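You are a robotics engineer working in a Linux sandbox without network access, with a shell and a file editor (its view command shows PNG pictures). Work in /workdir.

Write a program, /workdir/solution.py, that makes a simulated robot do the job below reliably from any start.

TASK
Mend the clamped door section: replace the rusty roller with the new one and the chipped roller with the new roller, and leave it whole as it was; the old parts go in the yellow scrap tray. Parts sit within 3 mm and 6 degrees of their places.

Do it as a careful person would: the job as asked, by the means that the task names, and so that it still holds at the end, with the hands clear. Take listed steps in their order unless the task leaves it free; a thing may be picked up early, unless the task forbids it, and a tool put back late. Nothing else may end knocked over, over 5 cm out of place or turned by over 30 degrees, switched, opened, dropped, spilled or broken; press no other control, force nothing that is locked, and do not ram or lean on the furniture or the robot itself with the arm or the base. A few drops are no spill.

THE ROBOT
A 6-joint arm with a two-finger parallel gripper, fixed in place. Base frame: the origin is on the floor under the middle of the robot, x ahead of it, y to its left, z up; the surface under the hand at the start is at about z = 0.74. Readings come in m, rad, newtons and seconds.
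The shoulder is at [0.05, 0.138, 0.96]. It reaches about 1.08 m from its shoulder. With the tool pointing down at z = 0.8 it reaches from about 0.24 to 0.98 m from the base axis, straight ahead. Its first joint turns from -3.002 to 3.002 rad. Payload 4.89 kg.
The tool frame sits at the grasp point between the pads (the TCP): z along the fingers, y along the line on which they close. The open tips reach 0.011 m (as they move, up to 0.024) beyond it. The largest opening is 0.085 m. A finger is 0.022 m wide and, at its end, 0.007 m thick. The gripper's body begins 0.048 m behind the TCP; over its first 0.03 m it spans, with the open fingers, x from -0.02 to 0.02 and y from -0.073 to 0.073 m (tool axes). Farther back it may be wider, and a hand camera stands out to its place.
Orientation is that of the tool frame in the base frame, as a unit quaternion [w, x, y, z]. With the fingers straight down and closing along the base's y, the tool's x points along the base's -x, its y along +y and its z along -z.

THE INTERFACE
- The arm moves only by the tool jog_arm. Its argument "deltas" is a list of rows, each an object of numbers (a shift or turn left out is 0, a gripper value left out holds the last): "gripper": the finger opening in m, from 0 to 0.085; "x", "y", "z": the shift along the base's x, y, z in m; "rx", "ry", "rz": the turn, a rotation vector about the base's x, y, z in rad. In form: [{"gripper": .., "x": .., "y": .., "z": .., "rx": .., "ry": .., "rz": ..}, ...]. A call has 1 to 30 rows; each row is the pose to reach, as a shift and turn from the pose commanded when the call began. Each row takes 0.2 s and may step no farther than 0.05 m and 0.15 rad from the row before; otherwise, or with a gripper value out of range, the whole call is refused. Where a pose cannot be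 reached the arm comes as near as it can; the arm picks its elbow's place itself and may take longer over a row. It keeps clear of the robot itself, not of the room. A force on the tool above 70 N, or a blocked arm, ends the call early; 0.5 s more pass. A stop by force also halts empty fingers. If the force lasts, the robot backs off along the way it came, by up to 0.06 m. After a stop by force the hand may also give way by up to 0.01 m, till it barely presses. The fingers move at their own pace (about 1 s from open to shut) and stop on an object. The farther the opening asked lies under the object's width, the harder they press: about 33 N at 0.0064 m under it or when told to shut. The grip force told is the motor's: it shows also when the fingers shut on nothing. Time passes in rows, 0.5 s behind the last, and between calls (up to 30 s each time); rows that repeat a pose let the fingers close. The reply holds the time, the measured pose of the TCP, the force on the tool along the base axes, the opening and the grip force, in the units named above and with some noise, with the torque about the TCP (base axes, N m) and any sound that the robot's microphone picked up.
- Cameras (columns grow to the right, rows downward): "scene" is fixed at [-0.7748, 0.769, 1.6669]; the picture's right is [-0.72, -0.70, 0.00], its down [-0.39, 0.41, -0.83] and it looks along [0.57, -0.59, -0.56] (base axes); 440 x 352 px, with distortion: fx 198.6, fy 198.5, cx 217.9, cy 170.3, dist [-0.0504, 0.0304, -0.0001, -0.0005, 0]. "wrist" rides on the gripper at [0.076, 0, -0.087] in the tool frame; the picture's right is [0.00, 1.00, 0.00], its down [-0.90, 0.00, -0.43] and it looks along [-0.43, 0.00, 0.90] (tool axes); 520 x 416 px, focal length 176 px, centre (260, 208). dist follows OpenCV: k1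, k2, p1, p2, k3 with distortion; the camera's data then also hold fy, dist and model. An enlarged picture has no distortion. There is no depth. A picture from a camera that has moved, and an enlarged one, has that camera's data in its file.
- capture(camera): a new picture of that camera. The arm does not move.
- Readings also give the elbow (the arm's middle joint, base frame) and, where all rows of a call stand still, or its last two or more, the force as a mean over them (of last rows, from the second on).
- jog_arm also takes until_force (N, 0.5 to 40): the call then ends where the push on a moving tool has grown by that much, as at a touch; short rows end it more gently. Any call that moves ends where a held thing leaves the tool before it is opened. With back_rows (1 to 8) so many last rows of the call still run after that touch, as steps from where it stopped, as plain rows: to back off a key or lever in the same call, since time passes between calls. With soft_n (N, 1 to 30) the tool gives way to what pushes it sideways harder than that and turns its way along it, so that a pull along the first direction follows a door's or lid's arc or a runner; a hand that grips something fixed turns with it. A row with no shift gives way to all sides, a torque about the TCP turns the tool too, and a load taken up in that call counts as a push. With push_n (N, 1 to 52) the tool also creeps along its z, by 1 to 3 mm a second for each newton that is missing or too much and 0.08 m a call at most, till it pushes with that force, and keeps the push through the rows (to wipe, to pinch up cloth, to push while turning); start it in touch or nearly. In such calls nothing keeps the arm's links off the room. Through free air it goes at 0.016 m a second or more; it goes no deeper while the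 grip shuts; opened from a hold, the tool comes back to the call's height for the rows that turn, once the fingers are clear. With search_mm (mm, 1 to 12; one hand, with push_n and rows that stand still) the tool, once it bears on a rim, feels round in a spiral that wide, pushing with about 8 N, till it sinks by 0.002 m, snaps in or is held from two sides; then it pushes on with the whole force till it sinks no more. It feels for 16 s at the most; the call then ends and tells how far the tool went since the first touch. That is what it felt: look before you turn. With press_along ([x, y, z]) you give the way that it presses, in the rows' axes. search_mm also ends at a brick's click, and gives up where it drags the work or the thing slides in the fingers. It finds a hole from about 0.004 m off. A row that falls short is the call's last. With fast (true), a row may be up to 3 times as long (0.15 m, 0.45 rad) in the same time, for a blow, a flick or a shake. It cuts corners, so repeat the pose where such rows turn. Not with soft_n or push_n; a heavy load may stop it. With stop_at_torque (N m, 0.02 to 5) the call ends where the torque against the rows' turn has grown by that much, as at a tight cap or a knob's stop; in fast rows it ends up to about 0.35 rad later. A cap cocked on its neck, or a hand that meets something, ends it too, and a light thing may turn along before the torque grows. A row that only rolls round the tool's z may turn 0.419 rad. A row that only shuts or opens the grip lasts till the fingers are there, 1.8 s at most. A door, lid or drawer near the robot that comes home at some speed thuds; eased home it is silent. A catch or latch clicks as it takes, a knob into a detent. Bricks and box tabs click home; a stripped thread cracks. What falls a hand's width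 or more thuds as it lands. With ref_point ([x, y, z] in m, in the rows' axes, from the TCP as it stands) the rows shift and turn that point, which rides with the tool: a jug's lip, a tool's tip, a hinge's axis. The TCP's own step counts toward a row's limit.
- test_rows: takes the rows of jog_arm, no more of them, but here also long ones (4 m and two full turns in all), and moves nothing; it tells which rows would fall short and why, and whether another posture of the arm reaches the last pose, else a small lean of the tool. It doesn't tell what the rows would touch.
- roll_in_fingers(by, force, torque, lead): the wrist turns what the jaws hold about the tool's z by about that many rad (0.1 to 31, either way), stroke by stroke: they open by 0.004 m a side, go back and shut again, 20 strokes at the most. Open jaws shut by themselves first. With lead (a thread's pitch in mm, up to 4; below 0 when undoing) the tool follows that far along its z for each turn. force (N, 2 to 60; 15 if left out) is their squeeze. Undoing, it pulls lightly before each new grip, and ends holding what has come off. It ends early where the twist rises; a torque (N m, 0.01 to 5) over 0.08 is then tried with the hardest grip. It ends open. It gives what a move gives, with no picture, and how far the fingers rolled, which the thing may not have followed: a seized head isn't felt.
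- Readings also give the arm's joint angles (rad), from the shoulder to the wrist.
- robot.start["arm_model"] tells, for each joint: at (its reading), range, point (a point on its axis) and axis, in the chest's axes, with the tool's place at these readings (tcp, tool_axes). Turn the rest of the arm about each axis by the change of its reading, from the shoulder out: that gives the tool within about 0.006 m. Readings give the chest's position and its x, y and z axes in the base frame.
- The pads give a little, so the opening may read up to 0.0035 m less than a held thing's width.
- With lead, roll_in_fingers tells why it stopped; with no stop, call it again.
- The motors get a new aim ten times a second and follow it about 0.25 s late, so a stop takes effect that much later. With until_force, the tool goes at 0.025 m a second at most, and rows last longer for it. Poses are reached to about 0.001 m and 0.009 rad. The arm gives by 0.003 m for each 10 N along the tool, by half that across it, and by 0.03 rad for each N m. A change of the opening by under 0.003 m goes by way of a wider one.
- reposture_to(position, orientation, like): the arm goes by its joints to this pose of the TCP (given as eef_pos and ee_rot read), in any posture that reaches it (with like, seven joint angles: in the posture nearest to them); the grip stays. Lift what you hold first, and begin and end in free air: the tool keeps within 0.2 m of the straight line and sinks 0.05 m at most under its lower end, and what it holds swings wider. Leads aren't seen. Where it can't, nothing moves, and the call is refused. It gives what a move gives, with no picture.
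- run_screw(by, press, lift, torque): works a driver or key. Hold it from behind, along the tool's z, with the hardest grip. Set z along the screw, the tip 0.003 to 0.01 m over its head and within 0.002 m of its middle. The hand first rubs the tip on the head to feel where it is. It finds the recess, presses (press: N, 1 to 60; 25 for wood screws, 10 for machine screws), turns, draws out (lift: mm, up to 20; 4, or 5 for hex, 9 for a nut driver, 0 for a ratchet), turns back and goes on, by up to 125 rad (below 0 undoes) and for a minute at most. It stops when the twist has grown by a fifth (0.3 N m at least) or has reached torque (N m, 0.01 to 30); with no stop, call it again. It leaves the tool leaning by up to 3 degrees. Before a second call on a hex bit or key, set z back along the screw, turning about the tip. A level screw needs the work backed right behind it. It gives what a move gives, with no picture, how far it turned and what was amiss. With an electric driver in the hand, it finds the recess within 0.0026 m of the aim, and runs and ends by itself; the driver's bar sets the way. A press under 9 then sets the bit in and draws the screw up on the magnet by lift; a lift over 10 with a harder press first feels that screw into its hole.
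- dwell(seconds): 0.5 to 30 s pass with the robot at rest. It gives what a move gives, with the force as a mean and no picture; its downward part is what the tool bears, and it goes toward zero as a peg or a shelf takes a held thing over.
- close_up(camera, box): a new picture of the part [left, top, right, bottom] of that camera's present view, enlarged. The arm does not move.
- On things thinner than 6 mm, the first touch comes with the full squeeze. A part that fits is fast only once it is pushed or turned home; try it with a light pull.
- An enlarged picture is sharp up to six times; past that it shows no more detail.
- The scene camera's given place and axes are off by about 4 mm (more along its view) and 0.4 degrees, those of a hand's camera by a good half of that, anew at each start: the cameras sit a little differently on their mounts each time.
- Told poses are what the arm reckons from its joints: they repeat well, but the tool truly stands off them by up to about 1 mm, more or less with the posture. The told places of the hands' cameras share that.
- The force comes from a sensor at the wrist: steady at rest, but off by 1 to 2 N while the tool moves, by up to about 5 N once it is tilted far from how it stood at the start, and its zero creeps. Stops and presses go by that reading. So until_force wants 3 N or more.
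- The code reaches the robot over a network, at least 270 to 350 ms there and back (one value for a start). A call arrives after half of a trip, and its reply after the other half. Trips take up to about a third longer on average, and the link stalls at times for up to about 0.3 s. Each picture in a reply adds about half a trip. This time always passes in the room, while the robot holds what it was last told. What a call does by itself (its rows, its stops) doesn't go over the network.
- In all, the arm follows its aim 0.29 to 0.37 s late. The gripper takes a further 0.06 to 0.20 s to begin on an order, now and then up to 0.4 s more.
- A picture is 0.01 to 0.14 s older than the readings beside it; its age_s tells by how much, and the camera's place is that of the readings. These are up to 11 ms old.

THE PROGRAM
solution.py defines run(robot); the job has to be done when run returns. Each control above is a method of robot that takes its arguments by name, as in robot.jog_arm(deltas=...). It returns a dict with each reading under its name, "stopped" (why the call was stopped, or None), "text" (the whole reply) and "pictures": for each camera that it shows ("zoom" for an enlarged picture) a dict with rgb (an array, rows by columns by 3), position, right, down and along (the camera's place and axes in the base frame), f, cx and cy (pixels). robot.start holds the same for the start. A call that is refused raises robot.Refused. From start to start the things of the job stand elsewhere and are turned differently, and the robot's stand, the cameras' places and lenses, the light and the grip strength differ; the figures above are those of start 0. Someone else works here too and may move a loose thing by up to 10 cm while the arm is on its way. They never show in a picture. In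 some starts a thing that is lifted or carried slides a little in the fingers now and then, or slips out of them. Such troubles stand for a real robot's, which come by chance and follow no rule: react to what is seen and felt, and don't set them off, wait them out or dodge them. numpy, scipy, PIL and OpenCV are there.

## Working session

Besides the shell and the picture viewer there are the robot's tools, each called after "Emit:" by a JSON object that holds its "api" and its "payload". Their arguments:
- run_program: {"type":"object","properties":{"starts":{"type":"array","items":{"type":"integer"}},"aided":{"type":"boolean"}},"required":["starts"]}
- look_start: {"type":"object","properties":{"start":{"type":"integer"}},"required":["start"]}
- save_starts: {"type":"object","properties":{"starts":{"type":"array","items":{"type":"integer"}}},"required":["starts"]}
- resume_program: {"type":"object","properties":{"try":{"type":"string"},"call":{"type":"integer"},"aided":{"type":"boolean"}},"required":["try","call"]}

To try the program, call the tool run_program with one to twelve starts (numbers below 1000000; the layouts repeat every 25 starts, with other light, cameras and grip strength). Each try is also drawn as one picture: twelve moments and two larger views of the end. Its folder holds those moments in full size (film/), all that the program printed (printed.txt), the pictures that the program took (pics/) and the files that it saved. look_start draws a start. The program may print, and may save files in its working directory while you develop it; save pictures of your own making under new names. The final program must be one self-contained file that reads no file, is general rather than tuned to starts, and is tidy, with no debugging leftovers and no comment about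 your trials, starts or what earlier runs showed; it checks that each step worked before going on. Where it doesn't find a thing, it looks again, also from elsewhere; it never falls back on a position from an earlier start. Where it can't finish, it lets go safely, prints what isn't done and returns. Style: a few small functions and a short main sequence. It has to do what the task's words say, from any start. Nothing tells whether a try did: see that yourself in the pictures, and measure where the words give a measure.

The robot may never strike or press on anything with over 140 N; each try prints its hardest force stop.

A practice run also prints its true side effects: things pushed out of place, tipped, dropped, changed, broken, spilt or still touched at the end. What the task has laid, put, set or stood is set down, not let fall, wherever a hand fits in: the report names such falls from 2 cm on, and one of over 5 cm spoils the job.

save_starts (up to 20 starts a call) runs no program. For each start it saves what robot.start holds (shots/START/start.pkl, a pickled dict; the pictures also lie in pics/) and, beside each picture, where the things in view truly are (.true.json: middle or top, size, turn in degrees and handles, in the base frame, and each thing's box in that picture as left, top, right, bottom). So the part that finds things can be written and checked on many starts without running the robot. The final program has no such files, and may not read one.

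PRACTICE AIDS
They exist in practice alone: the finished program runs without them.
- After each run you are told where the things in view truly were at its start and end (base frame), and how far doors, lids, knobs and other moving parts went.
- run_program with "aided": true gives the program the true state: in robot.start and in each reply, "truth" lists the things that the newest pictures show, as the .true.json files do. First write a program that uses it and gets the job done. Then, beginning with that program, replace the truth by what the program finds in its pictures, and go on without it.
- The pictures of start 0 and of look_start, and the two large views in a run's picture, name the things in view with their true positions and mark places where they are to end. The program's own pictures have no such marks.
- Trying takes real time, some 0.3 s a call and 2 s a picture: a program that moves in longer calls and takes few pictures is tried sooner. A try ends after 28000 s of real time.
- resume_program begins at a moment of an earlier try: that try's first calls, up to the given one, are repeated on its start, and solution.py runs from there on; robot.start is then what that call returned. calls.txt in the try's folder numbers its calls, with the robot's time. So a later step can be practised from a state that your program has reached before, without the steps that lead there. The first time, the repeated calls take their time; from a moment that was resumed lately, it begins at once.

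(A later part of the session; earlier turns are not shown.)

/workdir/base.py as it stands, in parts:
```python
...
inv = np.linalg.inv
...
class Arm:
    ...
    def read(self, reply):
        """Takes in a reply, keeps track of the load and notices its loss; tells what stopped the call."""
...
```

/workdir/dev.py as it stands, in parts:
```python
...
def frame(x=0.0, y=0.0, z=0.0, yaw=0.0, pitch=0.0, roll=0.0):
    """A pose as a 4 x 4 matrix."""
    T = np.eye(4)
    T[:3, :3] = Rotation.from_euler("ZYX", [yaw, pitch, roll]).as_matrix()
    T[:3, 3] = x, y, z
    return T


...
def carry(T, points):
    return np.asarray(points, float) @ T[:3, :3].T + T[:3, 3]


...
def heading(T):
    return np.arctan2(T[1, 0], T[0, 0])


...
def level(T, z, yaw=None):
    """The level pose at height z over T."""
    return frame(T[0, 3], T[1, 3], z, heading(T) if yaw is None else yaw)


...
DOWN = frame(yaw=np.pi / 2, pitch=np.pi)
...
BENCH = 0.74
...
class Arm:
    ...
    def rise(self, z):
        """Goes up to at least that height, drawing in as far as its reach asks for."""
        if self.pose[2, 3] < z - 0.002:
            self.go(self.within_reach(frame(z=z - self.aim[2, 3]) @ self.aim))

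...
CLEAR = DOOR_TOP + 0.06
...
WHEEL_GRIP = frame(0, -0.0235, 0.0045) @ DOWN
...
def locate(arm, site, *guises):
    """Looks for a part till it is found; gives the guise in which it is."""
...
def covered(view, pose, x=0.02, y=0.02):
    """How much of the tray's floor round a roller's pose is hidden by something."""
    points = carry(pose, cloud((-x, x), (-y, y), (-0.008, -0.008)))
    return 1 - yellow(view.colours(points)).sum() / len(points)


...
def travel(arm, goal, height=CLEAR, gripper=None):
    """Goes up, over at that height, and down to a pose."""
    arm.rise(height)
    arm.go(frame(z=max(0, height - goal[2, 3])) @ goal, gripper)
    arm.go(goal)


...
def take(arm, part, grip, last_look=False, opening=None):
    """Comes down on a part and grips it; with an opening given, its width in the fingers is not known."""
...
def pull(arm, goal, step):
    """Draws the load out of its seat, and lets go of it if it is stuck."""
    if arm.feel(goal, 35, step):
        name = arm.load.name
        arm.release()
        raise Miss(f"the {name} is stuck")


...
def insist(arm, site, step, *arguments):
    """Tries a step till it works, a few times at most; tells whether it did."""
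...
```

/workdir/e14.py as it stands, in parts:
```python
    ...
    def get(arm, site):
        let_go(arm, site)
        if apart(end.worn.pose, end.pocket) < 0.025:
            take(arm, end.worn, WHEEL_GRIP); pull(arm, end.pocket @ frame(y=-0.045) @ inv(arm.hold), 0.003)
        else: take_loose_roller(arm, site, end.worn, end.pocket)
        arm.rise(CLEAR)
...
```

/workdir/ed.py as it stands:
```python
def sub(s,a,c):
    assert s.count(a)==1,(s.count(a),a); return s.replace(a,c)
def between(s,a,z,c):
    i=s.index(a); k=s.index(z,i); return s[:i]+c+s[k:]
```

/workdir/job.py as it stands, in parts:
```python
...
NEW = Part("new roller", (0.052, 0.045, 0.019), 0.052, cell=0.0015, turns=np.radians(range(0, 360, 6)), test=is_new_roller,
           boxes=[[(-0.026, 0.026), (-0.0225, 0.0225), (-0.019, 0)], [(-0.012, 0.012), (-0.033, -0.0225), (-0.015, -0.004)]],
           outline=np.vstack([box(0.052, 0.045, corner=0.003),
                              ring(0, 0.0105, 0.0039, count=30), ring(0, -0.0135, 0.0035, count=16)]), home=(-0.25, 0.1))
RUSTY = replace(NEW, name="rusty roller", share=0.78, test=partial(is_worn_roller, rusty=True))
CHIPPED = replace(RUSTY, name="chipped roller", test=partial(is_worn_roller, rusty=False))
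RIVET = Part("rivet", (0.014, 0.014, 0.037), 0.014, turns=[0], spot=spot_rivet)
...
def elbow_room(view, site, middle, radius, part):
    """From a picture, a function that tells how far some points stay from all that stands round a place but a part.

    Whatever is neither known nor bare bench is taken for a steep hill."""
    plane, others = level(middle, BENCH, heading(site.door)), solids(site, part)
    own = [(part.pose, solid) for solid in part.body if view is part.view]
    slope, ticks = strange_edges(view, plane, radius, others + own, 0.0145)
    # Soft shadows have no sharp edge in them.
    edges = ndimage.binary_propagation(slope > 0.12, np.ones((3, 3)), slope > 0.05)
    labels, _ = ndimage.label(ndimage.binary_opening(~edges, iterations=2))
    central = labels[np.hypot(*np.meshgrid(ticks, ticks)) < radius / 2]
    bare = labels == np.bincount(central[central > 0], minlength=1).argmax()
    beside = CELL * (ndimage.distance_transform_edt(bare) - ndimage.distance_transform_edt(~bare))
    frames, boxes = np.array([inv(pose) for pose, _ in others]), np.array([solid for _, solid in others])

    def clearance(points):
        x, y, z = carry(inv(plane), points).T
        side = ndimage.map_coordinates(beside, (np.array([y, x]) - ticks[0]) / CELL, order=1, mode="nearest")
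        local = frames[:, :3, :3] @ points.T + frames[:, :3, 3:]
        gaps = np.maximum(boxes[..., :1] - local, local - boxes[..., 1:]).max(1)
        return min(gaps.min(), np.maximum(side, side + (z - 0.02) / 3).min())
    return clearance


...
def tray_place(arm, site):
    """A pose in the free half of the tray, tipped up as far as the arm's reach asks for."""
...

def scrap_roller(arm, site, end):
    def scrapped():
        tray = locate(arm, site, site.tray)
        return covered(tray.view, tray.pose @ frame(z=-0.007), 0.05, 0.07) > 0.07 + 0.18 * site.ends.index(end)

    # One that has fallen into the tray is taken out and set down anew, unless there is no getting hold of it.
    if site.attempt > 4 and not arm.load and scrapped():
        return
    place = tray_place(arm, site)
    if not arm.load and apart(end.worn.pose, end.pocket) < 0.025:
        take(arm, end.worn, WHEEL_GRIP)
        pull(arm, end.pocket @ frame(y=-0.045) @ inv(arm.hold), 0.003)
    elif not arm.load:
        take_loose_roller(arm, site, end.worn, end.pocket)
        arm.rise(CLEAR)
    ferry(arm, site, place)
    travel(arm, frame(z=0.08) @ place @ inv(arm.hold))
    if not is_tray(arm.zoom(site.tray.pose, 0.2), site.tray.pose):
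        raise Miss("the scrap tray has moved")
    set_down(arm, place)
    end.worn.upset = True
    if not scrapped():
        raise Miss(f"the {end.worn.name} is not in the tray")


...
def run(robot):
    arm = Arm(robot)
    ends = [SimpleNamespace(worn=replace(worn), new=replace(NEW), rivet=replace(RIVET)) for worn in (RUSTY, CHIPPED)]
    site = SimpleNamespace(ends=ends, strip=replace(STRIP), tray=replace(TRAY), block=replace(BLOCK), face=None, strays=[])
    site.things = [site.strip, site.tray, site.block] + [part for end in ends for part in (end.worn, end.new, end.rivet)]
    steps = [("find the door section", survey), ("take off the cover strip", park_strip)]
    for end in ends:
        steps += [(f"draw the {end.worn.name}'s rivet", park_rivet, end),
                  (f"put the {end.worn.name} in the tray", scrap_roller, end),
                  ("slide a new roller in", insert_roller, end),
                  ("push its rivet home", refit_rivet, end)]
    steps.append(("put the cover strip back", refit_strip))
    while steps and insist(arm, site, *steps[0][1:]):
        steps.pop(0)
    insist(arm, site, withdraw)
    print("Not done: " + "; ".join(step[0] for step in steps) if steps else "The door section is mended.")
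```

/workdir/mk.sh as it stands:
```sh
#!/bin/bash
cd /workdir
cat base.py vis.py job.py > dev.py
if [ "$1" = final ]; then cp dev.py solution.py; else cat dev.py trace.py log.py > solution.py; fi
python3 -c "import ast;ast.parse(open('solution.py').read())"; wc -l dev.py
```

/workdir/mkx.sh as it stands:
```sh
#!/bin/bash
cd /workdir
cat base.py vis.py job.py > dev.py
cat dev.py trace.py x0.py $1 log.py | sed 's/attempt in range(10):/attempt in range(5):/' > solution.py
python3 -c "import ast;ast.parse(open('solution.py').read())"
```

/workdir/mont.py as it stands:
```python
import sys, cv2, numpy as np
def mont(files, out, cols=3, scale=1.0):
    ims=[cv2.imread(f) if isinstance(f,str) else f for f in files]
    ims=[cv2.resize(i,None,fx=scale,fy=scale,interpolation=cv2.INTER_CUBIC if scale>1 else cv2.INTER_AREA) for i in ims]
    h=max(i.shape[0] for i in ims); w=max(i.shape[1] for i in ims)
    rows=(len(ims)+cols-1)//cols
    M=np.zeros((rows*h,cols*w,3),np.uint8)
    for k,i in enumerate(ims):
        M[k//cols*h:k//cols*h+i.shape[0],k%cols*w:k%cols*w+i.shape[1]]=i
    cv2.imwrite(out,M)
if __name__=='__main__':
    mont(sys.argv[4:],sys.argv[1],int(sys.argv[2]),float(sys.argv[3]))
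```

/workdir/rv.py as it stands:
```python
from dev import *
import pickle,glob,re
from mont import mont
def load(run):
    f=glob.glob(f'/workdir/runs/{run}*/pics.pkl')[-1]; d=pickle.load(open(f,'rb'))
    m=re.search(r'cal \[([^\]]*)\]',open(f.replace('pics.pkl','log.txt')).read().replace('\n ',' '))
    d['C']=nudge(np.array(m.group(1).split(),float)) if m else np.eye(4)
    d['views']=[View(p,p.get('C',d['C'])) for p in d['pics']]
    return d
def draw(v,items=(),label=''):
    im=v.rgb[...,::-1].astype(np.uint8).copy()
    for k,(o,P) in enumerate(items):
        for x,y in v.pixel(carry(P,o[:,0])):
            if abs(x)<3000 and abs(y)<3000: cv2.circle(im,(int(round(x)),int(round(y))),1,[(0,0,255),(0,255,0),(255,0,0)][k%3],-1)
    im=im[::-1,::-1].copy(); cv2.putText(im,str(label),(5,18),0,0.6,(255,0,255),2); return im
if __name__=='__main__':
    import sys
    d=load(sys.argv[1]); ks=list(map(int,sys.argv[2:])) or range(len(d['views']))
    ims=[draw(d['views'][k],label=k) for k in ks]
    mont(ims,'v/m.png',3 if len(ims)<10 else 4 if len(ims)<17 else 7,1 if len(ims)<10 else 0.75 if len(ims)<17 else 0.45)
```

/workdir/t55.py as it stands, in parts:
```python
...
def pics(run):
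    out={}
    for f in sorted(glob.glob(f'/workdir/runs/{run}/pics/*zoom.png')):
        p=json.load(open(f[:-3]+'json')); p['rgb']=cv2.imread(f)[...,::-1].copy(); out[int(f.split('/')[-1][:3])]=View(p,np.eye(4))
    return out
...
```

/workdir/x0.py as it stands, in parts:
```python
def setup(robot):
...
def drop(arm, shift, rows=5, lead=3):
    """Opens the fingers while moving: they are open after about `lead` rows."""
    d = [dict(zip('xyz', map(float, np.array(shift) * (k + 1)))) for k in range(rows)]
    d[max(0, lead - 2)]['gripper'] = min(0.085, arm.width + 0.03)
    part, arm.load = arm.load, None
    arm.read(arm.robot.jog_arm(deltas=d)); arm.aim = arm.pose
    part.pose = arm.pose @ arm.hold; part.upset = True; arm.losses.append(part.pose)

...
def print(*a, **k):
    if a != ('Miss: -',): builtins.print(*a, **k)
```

View /workdir/v/m.png

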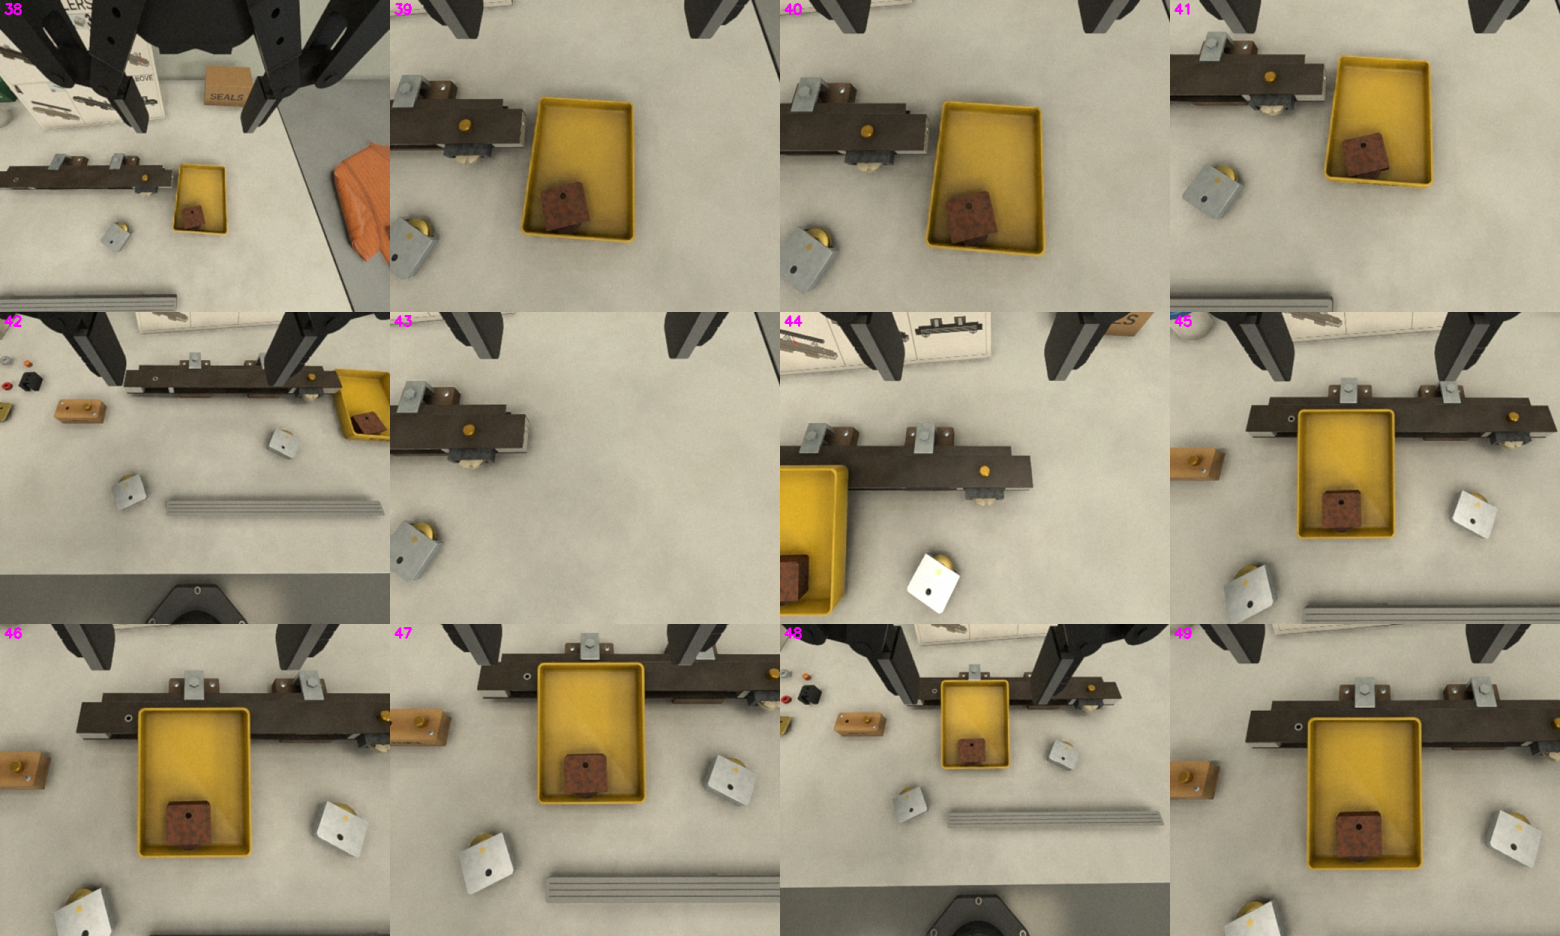

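```bash
cd /workdir && cp job.py job9.py && cp base.py base9.py && cp vis.py vis9.py && cat ed.py && python3 - <<'E'
from ed import *
s=open('job.py').read()
s=sub(s,'''    frames, boxes = np.array([inv(pose) for pose, _ in others]), np.array([solid for _, solid in others])
''','''    frames, boxes = np.array([inv(pose) for pose, _ in others]), np.array([solid for _, solid in others])
    thin = np.ptp(boxes, axis=2).min(1) < 0.007
''')
s=sub(s,'''        gaps = np.maximum(boxes[..., :1] - local, local - boxes[..., 1:]).max(1)
        return min(gaps.min(), np.maximum(side, side + (z - 0.02) / 3).min())
''','''        gaps = np.maximum(boxes[..., :1] - local, local - boxes[..., 1:]).max(1).min(1)
        # Reaching through a thin wall is as bad as reaching deep into something thick.
        gaps[thin & (gaps < 0)] *= 6
        return min(gaps.min(), np.maximum(side, side + (z - 0.02) / 3).min())
''')
open('job.py','w').write(s)
E
awk 'length>125' base.py vis.py job.py; ./mkx.sh e14.py; sed -i 's/attempt in range(5):/attempt in range(7):/' solution.py; grep -n "attempt in range" solution.py
```

```text
def sub(s,a,c):
    assert s.count(a)==1,(s.count(a),a); return s.replace(a,c)
def between(s,a,z,c):
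    i=s.index(a); k=s.index(z,i); return s[:i]+c+s[k:]
1228:    for site.attempt in range(7):
```

Emit:
{"api": "run_program", "payload": {"starts": [104,107], "aided": true}}

```text
start 104: the program ran to its end; ended at 597 s after 279 calls; force stops 0; side effects: none; picture: runs/053_start104/film.png
truly, at the start (base frame, m): new roller middle [0.307, 0.488, 0.749], turned 160.0 degrees; new roller middle [0.582, 0.343, 0.749], turned 106.0 degrees; cover strip middle [0.605, 0.506, 0.799], turned -45.0 degrees; rusty roller middle [0.48, 0.615, 0.777], turned -45.0 degrees; chipped roller middle [0.714, 0.381, 0.777], turned -45.0 degrees; yellow scrap tray top [0.802, 0.268, 0.744], turned -50.0 degrees; rusty roller wheel middle [0.471, 0.605, 0.777], turned to 0.0 degrees (shut 0.0, open 360.0)
truly, at the end (base frame, m): new roller middle [0.307, 0.488, 0.749], turned 160.0 degrees; new roller middle [0.582, 0.343, 0.749], turned 106.0 degrees; push rivet middle [0.721, 0.389, 0.784], turned -45.0 degrees; cover strip middle [0.471, 0.287, 0.747], turned -45.0 degrees; rusty roller middle [0.784, 0.197, 0.753], turned -144.0 degrees; chipped roller middle [0.714, 0.381, 0.777], turned -45.0 degrees; yellow scrap tray top [0.806, 0.261, 0.744], turned -54.0 degrees; rusty roller wheel middle [0.776, 0.208, 0.753], turned to -26.6 degrees (shut 0.0, open 360.0); yellow scrap tray middle [0.806, 0.261, 0.755], turned -54.0 degrees; chipped roller wheel middle [0.704, 0.372, 0.777], turned to 0.0 degrees (shut 0.0, open 360.0); new roller wheel middle [0.595, 0.346, 0.749], turned to 0.0 degrees (shut 0.0, open 360.0)
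truly, parts that move: rusty roller wheel turns from 0 (shut) to 360 (open) degrees: 0 at the start, -26.8 to 4.3 on the way, -26.6 at the end; chipped roller wheel turns from 0 (shut) to 360 (open) degrees: 0 at the start, 0 to 0 on the way, 0 at the end; new roller wheel turns from 0 (shut) to 360 (open) degrees: 0 at the start, 0 to 0 on the way, 0 at the end; new roller wheel turns from 0 (shut) to 360 (open) degrees: 0 at the start, 0 to 0 on the way, 0 at the end; new roller wheel turns from 0 (shut) to 360 (open) degrees: 0 at the start, 0 to 0 on the way, 0 at the end
roller 0 pic 13 (-159, -126, 9, 'yaw', 14, 'tilt', 0) tray [ 0.308 -0.029] True calls 59 (309, 4, 13, 'yaw', -5, 'tilt', 0)
roller 1 pic 32 (319, -80, 13, 'yaw', -95, 'tilt', 0) tray [ 0.308 -0.029] Miss: the rusty roller is not in the fingers
Miss: the rusty roller is not in the fingers
Miss: the rusty roller is not in the fingers
Miss: there is no room for the fingers at the rusty roller
True calls 61 (343, -114, 13, 'yaw', -109, 'tilt', 0)
Miss: the rusty roller is not in the fingers
Miss: the fingers met something on their way to the rusty roller
Miss: the fingers met something on their way to the rusty roller
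Miss: the rusty roller is not in the fingers
Miss: there is no room for the fingers at the rusty roller
Miss: there is no room for the fingers at the rusty roller
Miss: there is no room for the fingers at the rusty roller

start 107: the program ran to its end; ended at 1013 s after 486 calls; force stops 0; side effects: none; picture: runs/053_start107/film.png
truly, at the start (base frame, m): new roller middle [0.637, 0.699, 0.749], turned 26.0 degrees; new roller middle [0.573, 0.448, 0.749], turned -21.0 degrees; cover strip middle [0.746, 0.435, 0.799], turned -45.0 degrees; rusty roller middle [0.622, 0.544, 0.777], turned -45.0 degrees; chipped roller middle [0.855, 0.311, 0.777], turned -45.0 degrees; yellow scrap tray top [0.964, 0.204, 0.744], turned -54.0 degrees
truly, at the end (base frame, m): new roller middle [0.637, 0.699, 0.749], turned 26.0 degrees; push rivet middle [0.863, 0.318, 0.784], turned -45.0 degrees; cover strip middle [0.57, 0.261, 0.747], turned -43.0 degrees; rusty roller middle [1.018, 0.24, 0.753], turned 126.0 degrees; chipped roller middle [0.855, 0.311, 0.777], turned -45.0 degrees; yellow scrap tray top [0.994, 0.223, 0.744], turned -55.0 degrees; rusty roller wheel middle [1.007, 0.232, 0.753], turned to -24.0 degrees (shut 0.0, open 360.0); yellow scrap tray middle [0.994, 0.223, 0.755], turned -55.0 degrees; chipped roller wheel middle [0.846, 0.301, 0.777], turned to 0.0 degrees (shut 0.0, open 360.0)
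truly, parts that move: rusty roller wheel turns from 0 (shut) to 360 (open) degrees: 0 at the start, -24 to 4.7 on the way, -24 at the end; chipped roller wheel turns from 0 (shut) to 360 (open) degrees: 0 at the start, 0 to 0 on the way, 0 at the end; new roller wheel turns from 0 (shut) to 360 (open) degrees: 0 at the start, 0 to 0 on the way, 0 at the end; new roller wheel turns from 0 (shut) to 360 (open) degrees: 0 at the start, 0 to 0 on the way, 0 at the end; new roller wheel turns from 0 (shut) to 360 (open) degrees: 0 at the start, 0 to 0 on the way, 0 at the end
roller 0 pic 12 (-204, -169, 9, 'yaw', 144, 'tilt', 0) tray [ 0.317 -0.009] Miss: the rusty roller slipped out of the fingers
True calls 79 (322, 22, 13, 'yaw', -9, 'tilt', 0)
roller 1 pic 34 (325, -50, 13, 'yaw', -40, 'tilt', 0) tray [ 0.317 -0.009] Miss: the rusty roller slipped out of the fingers
True calls 102 (319, 20, 13, 'yaw', 170, 'tilt', 180)
roller 2 pic 59 (267, -152, 9, 'yaw', 164, 'tilt', 0) tray [ 0.317 -0.009] Miss: the rusty roller slipped out of the fingers
True calls 77 (329, 51, 13, 'yaw', -10, 'tilt', 0)
roller 3 pic 80 (241, -204, 9, 'yaw', -5, 'tilt', 180) tray [ 0.317 -0.009] True calls 57 (330, 55, 13, 'yaw', 171, 'tilt', 180)
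```

```bash
cd /workdir && awk '/== drop 1/,0' runs/053_start104/log.txt | grep -v "< fit\|< best_fit" | cut -c1-150 | head -150; python3 rv.py 053_start104 33 34 35 36 37 38 39 40 41 42 43 44
```

```text
== drop 1
#159 t332 jog 2 (0.3227 -0.0301 0.8918 y0.1) lean0 F(-0.2 0.1 -0.9) w0.0825  
#160 t334 jog 5 (0.3223 -0.0077 1.0399 y0.1) lean0 F(-0.2 -0.5 -0.2) w0.0825  
#161 pic32
#162 t336 jog 3 (0.3223 -0.0069 1.0398 y0.1) lean0 F(0.1 -0.4 -0.3) w0.0851  
> scrap_roller
  > tray_place
    > locate scrap tray(0.3078 -0.0292 0.7700 y-5.3)
      #163 t337 jog 2 (0.3079 -0.0290 1.0402 y0.1) lean0 F(0.0 -0.3 -0.2) w0.0851  
      #164 pic33
    < locate scrap tray(0.3108 -0.0343 0.7700 y-5.2)
    < covered 0.0000
    < covered 0.4028
  < tray_place (0.3138 -0.0014 0.7630 y-5.2)
  > take_loose_roller rusty roller(0.3226 -0.0068 0.8474 y0.1) (-0.1650 -0.0105 0.7870 y-0.0)
    > locate rusty roller(0.3226 -0.0068 0.8474 y0.1) rusty roller(0.3226 -0.0068 0.8474 y0.1)
      #165 t340 jog 2 (0.3223 -0.0069 1.0402 y-0.3) lean0 F(-0.2 -0.8 -1.0) w0.0851  
      #166 pic34
      #167 t342 jog 3 (0.3222 -0.0801 1.0397 y-0.3) lean0 F(0.1 -0.1 0.0) w0.0851  
      #168 pic35
    < locate rusty roller(0.3217 -0.0794 0.7590 y-95.0)
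    > lay_ready rusty roller(0.3217 -0.0794 0.7590 y-95.0) rusty roller(0.3217 -0.0794 0.7590 y-95.0) -0.1650 [0 -0.8000 0.8000 -1.6000 1.6000]
      > free_place rusty roller(0.3217 -0.0794 0.7590 y-95.0) rel[-0.0204 -0.013   0.0052]lean17 [-0.1650 -0.1300] [0 -0.8000 0.8000 -1.6000 1.6000]
        #169 t348 jog 12 (-0.0823 -0.1797 1.0385 y-0.3) lean0 F(0.6 -0.1 -0.8) w0.0851  
        #170 pic36
      < free_place (-0.1500 -0.1100 0.7590 y45.8)
      #171 t352 jog 12 (0.3032 -0.0420 0.9213 y25.0) lean17 F(-0.4 -0.1 -0.1) w0.0851  
      > take rusty roller(0.3217 -0.0794 0.7590 y-95.0) rel[-0.0204 -0.013   0.0052]lean17 False 0.0850
        #172 t353 jog 3 (0.3032 -0.0420 0.8523 y25.0) lean17 F(0.1 -0.2 -0.2) w0.0851  
        #173 t354 jog 2 (0.3032 -0.0416 0.8219 y25.0) lean17 F(-0.1 0.2 -0.9) w0.0851  
        #174 t360 jog 22 until_force=6 (0.3109 -0.0576 0.7644 y25.0) lean17 F(0.0 -0.3 -0.6) w0.0851  
        #175 t363 jog 3 (0.3111 -0.0562 0.7708 y25.2) lean17 F(-1.1 -0.3 13.6) w0.0000  
      ! take Miss('the rusty roller is not in the fingers')
    ! lay_ready Miss('the rusty roller is not in the fingers')
  ! take_loose_roller Miss('the rusty roller is not in the fingers')
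! scrap_roller Miss('the rusty roller is not in the fingers')
#176 t365 jog 3 (0.3110 -0.0563 0.7712 y25.2) lean17 F(-0.3 -0.6 0.5) w0.0141  
#177 t367 jog 4 (0.3104 -0.0575 0.8516 y25.1) lean17 F(0.0 -0.3 -1.6) w0.0141  
> scrap_roller
  > tray_place
    > locate scrap tray(0.3108 -0.0343 0.7700 y-5.2)
      #178 t369 jog 3 (0.3104 -0.0577 0.8917 y25.1) lean17 F(0.4 -0.2 -1.3) w0.0141  
      #179 t371 jog 7 (0.3105 -0.0347 1.0403 y0.1) lean0 F(-0.6 -0.2 -1.2) w0.0141  
      #180 pic37
    < locate scrap tray(0.3112 -0.0431 0.7700 y-5.8)
    < covered 0.0000
    < covered 0.1181
  < tray_place (0.3146 -0.0102 0.7630 y-5.8)
  > take_loose_roller rusty roller(0.3217 -0.0794 0.7590 y-95.0) (-0.1650 -0.0105 0.7870 y-0.0)
    > locate rusty roller(0.3217 -0.0794 0.7590 y-95.0) rusty roller(0.3217 -0.0794 0.7590 y-95.0)
      #181 t374 jog 3 (0.3214 -0.0793 1.0399 y0.2) lean0 F(-0.4 0.4 0.0) w0.0141  
      #182 pic38
    < locate rusty roller(0.3375 -0.1010 0.7590 y-96.5)
    > lay_ready rusty roller(0.3375 -0.1010 0.7590 y-96.5) rusty roller(0.3375 -0.1010 0.7590 y-96.5) -0.1650 [0 -0.8000 0.8000 -1.6000 1.6000]
      > free_place rusty roller(0.3375 -0.1010 0.7590 y-96.5) rel[-0.0271 -0.0271  0.0022]lean0 [-0.1650 -0.1300] [0 -0.8000 0.8000 -1.6000 1.6000]
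        #183 t379 jog 12 (-0.0824 -0.1801 1.0386 y0.2) lean0 F(-0.1 0.1 -1.0) w0.0141  
        #184 pic39
      < free_place (-0.1200 -0.1100 0.7590 y0.0)
      #185 t384 jog 14 (0.3142 -0.0712 0.9214 y38.5) lean0 F(-0.4 -0.6 0.0) w0.0851  
      > take rusty roller(0.3375 -0.1010 0.7590 y-96.5) rel[-0.0271 -0.0271  0.0022]lean0 False 0.0850
        #186 t385 jog 3 (0.3137 -0.0710 0.8515 y38.5) lean0 F(-0.6 -0.5 -0.2) w0.0851  
        #187 t386 jog 2 (0.3138 -0.0709 0.8214 y38.5) lean0 F(-0.4 -0.2 -0.3) w0.0851  
        #188 t392 jog 22 until_force=6 (0.3136 -0.0707 0.7610 y38.5) lean0 F(-0.1 -0.8 0.0) w0.0851  
        #189 t395 jog 3 (0.3143 -0.0692 0.7687 y38.5) lean0 F(-0.6 -0.4 13.5) w0.0000  
      ! take Miss('the rusty roller is not in the fingers')
    ! lay_ready Miss('the rusty roller is not in the fingers')
  ! take_loose_roller Miss('the rusty roller is not in the fingers')
! scrap_roller Miss('the rusty roller is not in the fingers')
#190 t397 jog 3 (0.3144 -0.0693 0.7692 y38.5) lean0 F(-0.6 -1.3 1.7) w0.0141  
#191 t399 jog 4 (0.3132 -0.0707 0.8520 y38.5) lean0 F(-0.7 -0.7 -0.4) w0.0141  
> scrap_roller
  > tray_place
    > locate scrap tray(0.3112 -0.0431 0.7700 y-5.8)
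      #192 t400 jog 3 (0.3134 -0.0709 0.8924 y38.5) lean0 F(-0.5 -0.8 -0.5) w0.0141  
      #193 t403 jog 7 (0.3113 -0.0433 1.0400 y-0.3) lean0 F(-0.1 -0.1 -0.6) w0.0141  
      #194 pic40
    < locate scrap tray(0.3250 -0.0486 0.7700 y-16.3)
    < covered 0.0000
    < covered 0.1875
  < tray_place (0.3342 -0.0169 0.7630 y-16.3)
  > take_loose_roller rusty roller(0.3375 -0.1010 0.7590 y-96.5) (-0.1650 -0.0105 0.7870 y-0.0)
    > locate rusty roller(0.3375 -0.1010 0.7590 y-96.5) rusty roller(0.3375 -0.1010 0.7590 y-96.5)
      #195 t405 jog 3 (0.3381 -0.1011 1.0397 y-0.3) lean0 F(0.1 0.6 -0.3) w0.0141  
      #196 pic41
    < locate rusty roller(0.3378 -0.1069 0.7590 y-99.1)
    > lay_ready rusty roller(0.3378 -0.1069 0.7590 y-99.1) rusty roller(0.3378 -0.1069 0.7590 y-99.1) -0.1650 [0 -0.8000 0.8000 -1.6000 1.6000]
      > free_place rusty roller(0.3378 -0.1069 0.7590 y-99.1) rel[-0.0322 -0.0198  0.0027]lean0 [-0.1650 -0.1300] [0 -0.8000 0.8000 -1.6000 1.6000]
        #197 t411 jog 12 (-0.0830 -0.1799 1.0386 y0.2) lean0 F(-0.4 -0.2 -0.6) w0.0141  
        #198 pic42
      < free_place (-0.0900 -0.1100 0.7590 y0.0)
      #199 t415 jog 12 (0.3241 -0.0722 0.9219 y20.8) lean0 F(-1.3 -0.4 -0.5) w0.0847  
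      > take rusty roller(0.3378 -0.1069 0.7590 y-99.1) rel[-0.0322 -0.0198  0.0027]lean0 False 0.0850
        #200 t417 jog 3 (0.3229 -0.0719 0.8519 y20.8) lean0 F(-0.5 -0.4 0.0) w0.0847  
        #201 t418 jog 2 (0.3231 -0.0719 0.8218 y20.8) lean0 F(-0.3 -0.7 0.1) w0.0847  
        #202 t423 jog 22 until_force=6 (0.3232 -0.0719 0.7617 y20.8) lean0 F(-0.4 -0.0 -0.3) w0.0847  
        #203 t426 jog 3 (0.3235 -0.0714 0.7687 y20.8) lean0 F(-3.0 -3.6 13.2) w0.0000  
      ! take Miss('the rusty roller is not in the fingers')
    ! lay_ready Miss('the rusty roller is not in the fingers')
  ! take_loose_roller Miss('the rusty roller is not in the fingers')
! scrap_roller Miss('the rusty roller is not in the fingers')
#204 t428 jog 3 (0.3235 -0.0714 0.7691 y20.8) lean0 F(-0.4 -0.6 1.9) w0.0141  
#205 t430 jog 4 (0.3235 -0.0719 0.8523 y20.8) lean0 F(-0.6 0.1 -1.0) w0.0141  
> scrap_roller
  > tray_place
    > locate scrap tray(0.3250 -0.0486 0.7700 y-16.3)
      #206 t431 jog 2 (0.3232 -0.0721 0.8923 y20.8) lean0 F(-0.5 -0.6 -0.8) w0.0141  
      #207 t433 jog 5 (0.3249 -0.0487 1.0397 y0.4) lean0 F(-0.6 -0.4 -0.2) w0.0141  
      #208 pic43
      #209 t436 jog 6 (0.1500 0.0002 1.0402 y0.1) lean0 F(0.4 -0.1 -0.5) w0.0141  
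      #210 pic44
      #211 t440 jog 8 (0.3309 -0.1802 1.0395 y0.1) lean0 F(-0.8 0.6 -0.4) w0.0141  
      #212 pic45
      #213 t443 jog 5 (0.3199 -0.0579 1.0396 y0.1) lean0 F(-0.5 -0.5 -0.3) w0.0141  
      #214 pic46
    < locate scrap tray(0.3236 -0.0494 0.7700 y-16.5)
    < covered 0.0000
    < covered 0.0486
  < tray_place (0.3330 -0.0178 0.7630 y-16.5)
  > take_loose_roller rusty roller(0.3378 -0.1069 0.7590 y-99.1) (-0.1650 -0.0105 0.7870 y-0.0)
    > locate rusty roller(0.3378 -0.1069 0.7590 y-99.1) rusty roller(0.3378 -0.1069 0.7590 y-99.1)
      #215 t445 jog 3 (0.3383 -0.1071 1.0401 y-0.0) lean0 F(-0.4 -0.7 -0.7) w0.0141  
      #216 pic47
    < locate rusty roller(0.3445 -0.1124 0.7590 y-109.4)
    > lay_ready rusty roller(0.3445 -0.1124 0.7590 y-109.4) rusty roller(0.3445 -0.1124 0.7590 y-109.4) -0.1650 [0 -0.8000 0.8000 -1.6000 1.6000]
    ! lay_ready Miss('there is no room for the fingers at the rusty roller')
  ! take_loose_roller Miss('there is no room for the fingers at the rusty roller')
! scrap_roller Miss('there is no room for the fingers at the rusty roller')
#217 t449 jog 3 (0.3381 -0.1069 1.0400 y-0.0) lean0 F(-0.4 -0.4 -0.7) w0.0279  
> scrap_roller
  > locate scrap tray(0.3236 -0.0494 0.7700 y-16.5)
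    #218 t451 jog 3 (0.3234 -0.0494 1.0403 y-0.0) lean0 F(-0.1 -0.8 -0.6) w0.0279  
    #219 pic48
  < locate scrap tray(0.3237 -0.0494 0.7700 y-16.5)
  < covered 0.0851
#220 t453 jog 3 (0.3448 -0.1125 1.0400 y0.1) lean0 F(-0.8 0.4 -0.3) w0.0279  
#221 pic49
> let_go
> take_loose_roller rusty roller(0.3445 -0.1124 0.7590 y-109.4) (-0.1650 -0.0105 0.7870 y-0.0)
  > locate rusty roller(0.3445 -0.1124 0.7590 y-109.4) rusty roller(0.3445 -0.1124 0.7590 y-109.4)
    #222 t455 jog 2 (0.3446 -0.1124 1.0399 y0.1) lean0 F(-1.0 0.3 -0.3) w0.0279  
    #223 pic50
  < locate rusty roller(0.3440 -0.1123 0.7590 y-108.7)
  > lay_ready rusty roller(0.3440 -0.1123 0.7590 y-108.7) rusty roller(0.3440 -0.1123 0.7590 y-108.7) -0.1650 [0 -0.8000 0.8000 -1.6000 1.6000]
    > free_place rusty roller(0.3440 -0.1123 0.7590 y-108.7) rel[-0.0324 -0.0324  0.0054]lean26 [-0.1650 -0.1300] [0 -0.8000 0.8000 -1.6000 1.6000]
      #224 t460 jog 12 (-0.0829 -0.1797 1.0395 y0.1) lean0 F(0.2 -0.2 0.0) w0.0279  
      #225 pic51
    < free_place (-0.0900 -0.1100 0.7590 y-0.0)
    #226 t465 jog 12 (0.3119 -0.0479 0.9181 y26.2) lean26 F(-0.4 -0.5 -0.6) w0.0847  
    > take rusty roller(0.3440 -0.1123 0.7590 y-108.7) rel[-0.0324 -0.0324  0.0054]lean26 False 0.0850
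      #227 t466 jog 3 (0.3121 -0.0480 0.8520 y26.3) lean26 F(-0.8 -0.1 -0.2) w0.0847  
```

View /workdir/v/m.png

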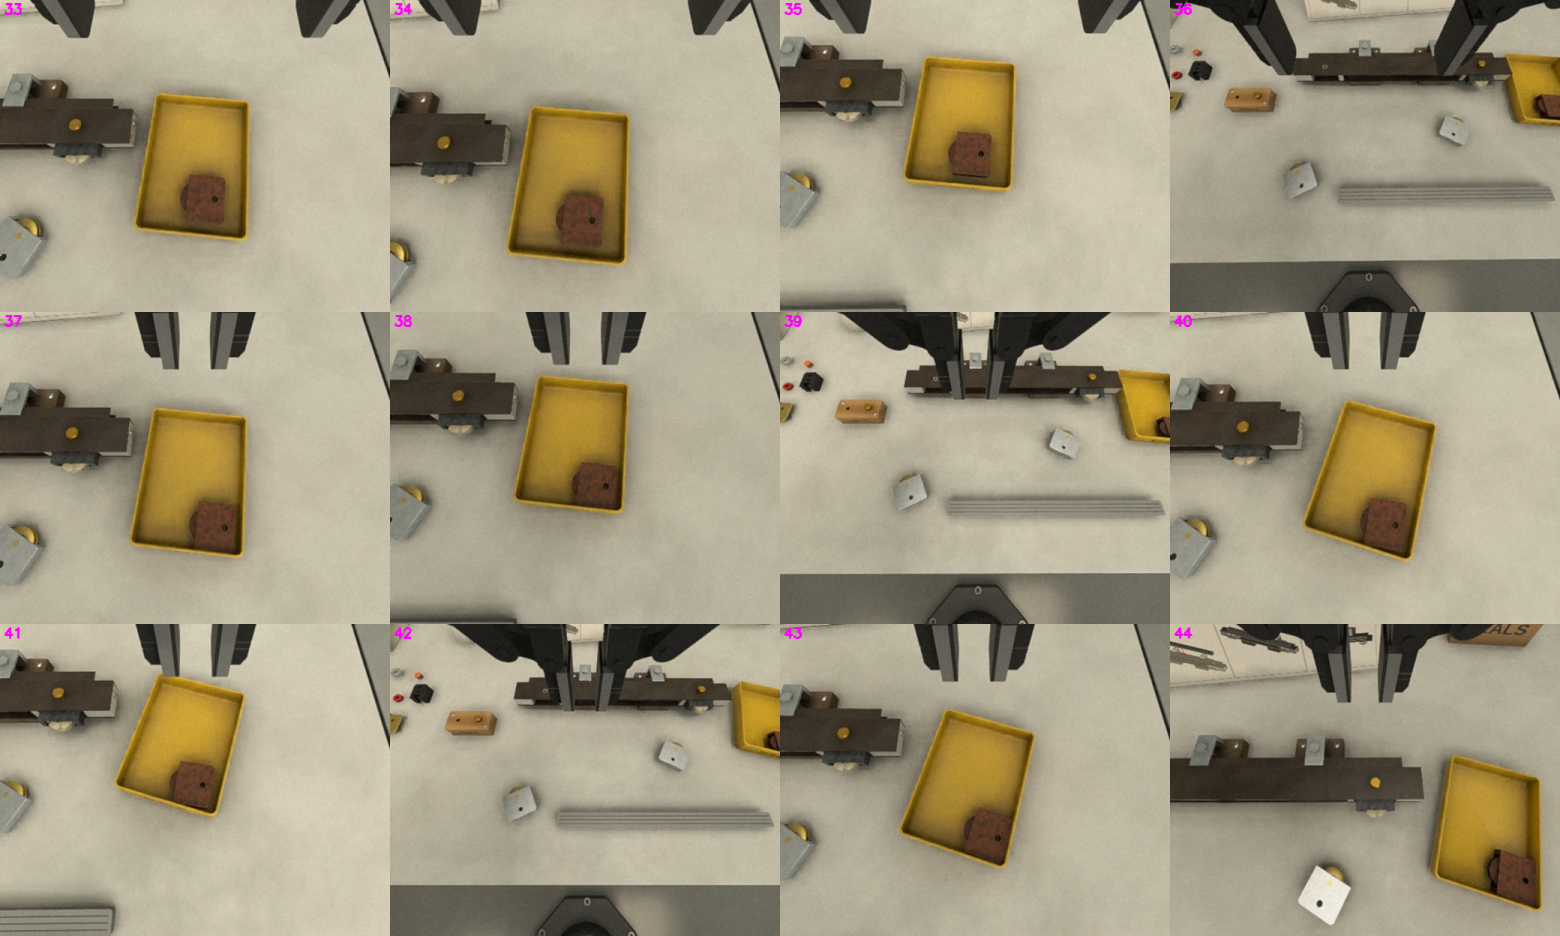

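```bash
cd /workdir && cat > e15.py <<'E'

def run(robot):
    arm, site = setup(robot); D = site.door
    insist(arm, site, park_strip)
    end = site.ends[0]
    insist(arm, site, park_rivet, end)
    tray = locate(arm, site, site.tray).pose
    take(arm, end.worn, WHEEL_GRIP); pull(arm, end.pocket @ frame(y=-0.045) @ inv(arm.hold), 0.003)
    arm.rise(CLEAR)
    travel(arm, level(tray, CLEAR, heading(D)) @ DOWN); drop(arm, [0, 0, 0], 4)
    arm.rise(BENCH + 0.3)
    tray = locate(arm, site, site.tray)
    print(covered(tray.view, tray.pose @ frame(z=-0.007), 0.05, 0.07))
E
./mkx.sh e15.py
```

```text
(no output)
```

Emit:
{"api": "run_program", "payload": {"starts": [104], "aided": true}}

```text
start 104: the program ran to its end; ended at 144 s after 61 calls; force stops 0; side effects: none; picture: runs/054_start104/film.png
truly, at the start (base frame, m): new roller middle [0.307, 0.488, 0.749], turned 160.0 degrees; new roller middle [0.582, 0.343, 0.749], turned 106.0 degrees; cover strip middle [0.605, 0.506, 0.799], turned -45.0 degrees; rusty roller middle [0.48, 0.615, 0.777], turned -45.0 degrees; chipped roller middle [0.714, 0.381, 0.777], turned -45.0 degrees; yellow scrap tray top [0.802, 0.268, 0.744], turned -50.0 degrees; rusty roller wheel middle [0.471, 0.605, 0.777], turned to 0.0 degrees (shut 0.0, open 360.0)
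truly, at the end (base frame, m): new roller middle [0.307, 0.488, 0.749], turned 160.0 degrees; new roller middle [0.582, 0.343, 0.749], turned 106.0 degrees; push rivet middle [0.721, 0.389, 0.784], turned -45.0 degrees; cover strip middle [0.471, 0.287, 0.747], turned -45.0 degrees; rusty roller middle [0.79, 0.267, 0.753], turned 7.0 degrees; chipped roller middle [0.714, 0.381, 0.777], turned -45.0 degrees; yellow scrap tray top [0.802, 0.268, 0.744], turned -50.0 degrees; rusty roller wheel middle [0.791, 0.253, 0.753], turned to 1.7 degrees (shut 0.0, open 360.0); yellow scrap tray middle [0.802, 0.268, 0.755], turned -50.0 degrees; chipped roller wheel middle [0.704, 0.372, 0.777], turned to 0.0 degrees (shut 0.0, open 360.0); new roller wheel middle [0.595, 0.346, 0.749], turned to 0.0 degrees (shut 0.0, open 360.0)
truly, parts that move: rusty roller wheel turns from 0 (shut) to 360 (open) degrees: 0 at the start, 0 to 1.7 on the way, 1.7 at the end; chipped roller wheel turns from 0 (shut) to 360 (open) degrees: 0 at the start, 0 to 0 on the way, 0 at the end; new roller wheel turns from 0 (shut) to 360 (open) degrees: 0 at the start, 0 to 0 on the way, 0 at the end; new roller wheel turns from 0 (shut) to 360 (open) degrees: 0 at the start, 0 to 0 on the way, 0 at the end; new roller wheel turns from 0 (shut) to 360 (open) degrees: 0 at the start, 0 to 0 on the way, 0 at the end
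0.12012012012012008
```

```bash
cd /workdir && ls runs | tr '\n' ' ' | cut -c1-3000; echo; cat > t62.py <<'E'
from rv import *
import glob,os
rows=[]
for f in sorted(glob.glob('runs/0[2-5]*/pics.pkl')):
    try: d=load(f.split('/')[1])
    except Exception as e: continue
    log=open(f.replace('pics.pkl','log.txt')).read()
    for m in re.finditer(r'pic(\d+)[^\n]*\n(?:\s*< (?:fit|best_fit)[^\n]*\n)*\s*< locate scrap tray\(([-\d. ]+) y([-\d.]+)\)',log):
        k=int(m.group(1)); xyz=list(map(float,m.group(2).split()))
        v=d['views'][k]; P=d['D']@frame(*xyz,np.radians(float(m.group(3))))
        T=d['pics'][k].get('truth')
        n=None
        if T:
            n=sorted(t['name'][0] for t in T if t['name'] in('rusty roller','chipped roller') and 'centre' in t and (abs(carry(inv(P),t['centre'])[:2])<(0.06,0.08)).all())
            n=''.join(n)
        rows.append((f.split('/')[1],k,n,v,P))
print(len(rows))
pickle.dump(rows,open('trays.pkl','wb'))
import collections
by=collections.defaultdict(list)
for r,k,n,v,P in rows: by[n].append(round(covered(v,P@frame(z=-0.007),0.05,0.07),2))
for n in by: print(repr(n),len(by[n]),sorted(by[n]) if n else collections.Counter(by[n]))
E
python3 t62.py
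```

```text
002_start1 004_start0 005_start0 006_start0 007_start0 008_start0 009_start0 010_start109 011_start100 011_start101 011_start102 011_start103 011_start104 011_start105 011_start106 011_start107 011_start108 011_start110 011_start111 011_start112 012_start113 013_start113 014_start113 015_start113 016_start0 016_start114 016_start115 016_start116 016_start117 016_start118 016_start119 016_start135 017_start120 017_start121 017_start122 017_start123 017_start124 017_start125 017_start126 017_start127 018_start123 019_start128 019_start129 019_start130 019_start131 019_start132 019_start133 019_start134 019_start136 020_start137 020_start138 020_start139 020_start140 020_start141 020_start142 020_start143 020_start144 020_start160 021_start141 022_start142 023_start138 023_start142 024_start138 024_start142 025_start138 025_start142 026_start138 026_start146 027_start145 027_start146 027_start147 027_start148 027_start149 027_start150 027_start151 027_start152 027_start153 027_start185 028_start154 028_start155 028_start156 028_start157 028_start158 028_start159 028_start161 028_start162 028_start163 028_start164 028_start165 028_start166 029_start157 029_start163 029_start164 030_start163 030_start164 031_start163 031_start164 032_start157 032_start161 032_start163 032_start167 032_start168 032_start186 033_start169 033_start170 034_start171 034_start172 034_start173 034_start174 035_start171 035_start173 036_start175 036_start176 036_start177 037_start175 037_start176 037_start177 038_start200 038_start201 038_start202 038_start203 038_start204 038_start205 038_start206 038_start207 038_start208 038_start209 039_start101 039_start105 040_start101 040_start105 041_start110 041_start117 042_start112 042_start118 042_start124 043_start112 043_start118 043_start119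 044_start112 044_start118 044_start119 045_start186 045_start200 045_start201 045_start203 045_start207 045_start209 046_start203 046_start207 046_start209 047_start100 047_start102 048_start100 048_start102 049_start210 049_start211 049_start212 049_start213 049_start214 049_start215 049_start216 049_start217 049_start218 049_start219 050_start211 051_start100 051_start111 051_start115 051_start117 052_start104 052_start118 052_start119 052_start136 053_start104 053_start107 054_start104 

269
'' 80 Counter({np.float64(0.0): 80})
'r' 144 [np.float64(0.08), np.float64(0.09), np.float64(0.1), np.float64(0.1), np.float64(0.11), np.float64(0.11), np.float64(0.11), np.float64(0.11), np.float64(0.12), np.float64(0.12), np.float64(0.13), np.float64(0.13), np.float64(0.13), np.float64(0.14), np.float64(0.15), np.float64(0.15), np.float64(0.15), np.float64(0.16), np.float64(0.16), np.float64(0.16), np.float64(0.16), np.float64(0.16), np.float64(0.16), np.float64(0.16), np.float64(0.16), np.float64(0.16), np.float64(0.16), np.float64(0.16), np.float64(0.16), np.float64(0.16), np.float64(0.16), np.float64(0.16), np.float64(0.16), np.float64(0.16), np.float64(0.16), np.float64(0.16), np.float64(0.16), np.float64(0.16), np.float64(0.16), np.float64(0.16), np.float64(0.16), np.float64(0.16), np.float64(0.16), np.float64(0.16), np.float64(0.17), np.float64(0.17), np.float64(0.17), np.float64(0.17), np.float64(0.17), np.float64(0.17), np.float64(0.17), np.float64(0.17), np.float64(0.17), np.float64(0.17), np.float64(0.17), np.float64(0.17), np.float64(0.17), np.float64(0.17), np.float64(0.17), np.float64(0.17), np.float64(0.17), np.float64(0.17), np.float64(0.17), np.float64(0.17), np.float64(0.17), np.float64(0.17), np.float64(0.17), np.float64(0.17), np.float64(0.17), np.float64(0.17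), np.float64(0.17), np.float64(0.17), np.float64(0.17), np.float64(0.17), np.float64(0.17), np.float64(0.17), np.float64(0.17), np.float64(0.17), np.float64(0.17), np.float64(0.17), np.float64(0.17), np.float64(0.17), np.float64(0.17), np.float64(0.17), np.float64(0.17), np.float64(0.17), np.float64(0.17), np.float64(0.17), np.float64(0.17), np.float64(0.17), np.float64(0.17), np.float64(0.17), np.float64(0.17), np.float64(0.17), np.float64(0.17), np.float64(0.17), np.float64(0.17), np.float64(0.17), np.float64(0.17), np.float64(0.17), np.float64(0.17), np.float64(0.17), np.float64(0.17), np.float64(0.17), np.float64(0.17), np.float64(0.17), np.float64(0.17), np.float64(0.17), np.float64(0.17), np.float64(0.17), np.float64(0.17), np.float64(0.17), np.float64(0.17), np.float64(0.18), np.float64(0.18), np.float64(0.18), np.float64(0.18), np.float64(0.18), np.float64(0.18), np.float64(0.18), np.float64(0.18), np.float64(0.18), np.float64(0.18), np.float64(0.18), np.float64(0.18), np.float64(0.18), np.float64(0.18), np.float64(0.18), np.float64(0.18), np.float64(0.18), np.float64(0.18), np.float64(0.18), np.float64(0.18), np.float64(0.18), np.float64(0.18), np.float64(0.18), np.float64(0.18), np.float64(0.18), np.float64(0.18), np.float64(0.18), np.float64(0.18), np.float64(0.19), np.float64(0.19), np.float64(0.19)]
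'cr' 45 [np.float64(0.31), np.float64(0.33), np.float64(0.33), np.float64(0.34), np.float64(0.34), np.float64(0.34), np.float64(0.34), np.float64(0.34), np.float64(0.35), np.float64(0.35), np.float64(0.35), np.float64(0.35), np.float64(0.35), np.float64(0.35), np.float64(0.35), np.float64(0.35), np.float64(0.35), np.float64(0.35), np.float64(0.35), np.float64(0.35), np.float64(0.36), np.float64(0.36), np.float64(0.36), np.float64(0.36), np.float64(0.36), np.float64(0.36), np.float64(0.36), np.float64(0.36), np.float64(0.36), np.float64(0.36), np.float64(0.36), np.float64(0.36), np.float64(0.36), np.float64(0.36), np.float64(0.36), np.float64(0.37), np.float64(0.37), np.float64(0.37), np.float64(0.37), np.float64(0.37), np.float64(0.37), np.float64(0.37), np.float64(0.38), np.float64(0.38), np.float64(0.39)]
```

```bash
cd /workdir && python3 - <<'E'
from ed import *
s=open('job.py').read()
s=between(s,'def scrap_roller(','    place = tray_place(arm, site)\n    if not arm.load and apart','''def scrap_roller(arm, site, end):
    def scrapped():
        """Whether more of the tray's floor is covered than before this roller."""
        tray = locate(arm, site, site.tray)
        end.scrap = covered(tray.view, tray.pose @ frame(z=-0.007), 0.05, 0.07)
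        return end.scrap > 0.05 + sum(other.scrap for other in site.ends if other is not end)

    # One that has slipped out of the fingers into the tray is where it belongs.
    if site.attempt and not arm.load and scrapped():
        return
''')
s=sub(s,'''    ends = [SimpleNamespace(worn=replace(worn), new=replace(NEW), rivet=replace(RIVET)) for worn in (RUSTY, CHIPPED)]
''','''    ends = [SimpleNamespace(worn=replace(old), new=replace(NEW), rivet=replace(RIVET), scrap=0) for old in (RUSTY, CHIPPED)]
''')
open('job.py','w').write(s)
s=open('x0.py').read()
s=sub(s,'rivet=replace(RIVET))','rivet=replace(RIVET), scrap=0)')
open('x0.py','w').write(s)
E
awk 'length>125' base.py vis.py job.py; ./mk.sh final; python3 -m pyflakes solution.py 2>&1 | head; grep -n "def scrap_roller" -A26 solution.py
```

```text
1258 dev.py
python3.13: No module named pyflakes
1152:def scrap_roller(arm, site, end):
1153-    def scrapped():
1154-        """Whether more of the tray's floor is covered than before this roller."""
1155-        tray = locate(arm, site, site.tray)
1156-        end.scrap = covered(tray.view, tray.pose @ frame(z=-0.007), 0.05, 0.07)
1157-        return end.scrap > 0.05 + sum(other.scrap for other in site.ends if other is not end)
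1158-
1159-    # One that has slipped out of the fingers into the tray is where it belongs.
1160-    if site.attempt and not arm.load and scrapped():
1161-        return
1162-    place = tray_place(arm, site)
1163-    if not arm.load and apart(end.worn.pose, end.pocket) < 0.025:
1164-        take(arm, end.worn, WHEEL_GRIP)
1165-        pull(arm, end.pocket @ frame(y=-0.045) @ inv(arm.hold), 0.003)
1166-    elif not arm.load:
1167-        take_loose_roller(arm, site, end.worn, end.pocket)
1168-        arm.rise(CLEAR)
1169-    ferry(arm, site, place)
1170-    travel(arm, frame(z=0.08) @ place @ inv(arm.hold))
1171-    if not is_tray(arm.zoom(site.tray.pose, 0.2), site.tray.pose):
1172-        raise Miss("the scrap tray has moved")
1173-    set_down(arm, place)
1174-    end.worn.upset = True
1175-    if not scrapped():
1176-        raise Miss(f"the {end.worn.name} is not in the tray")
1177-
1178-
```

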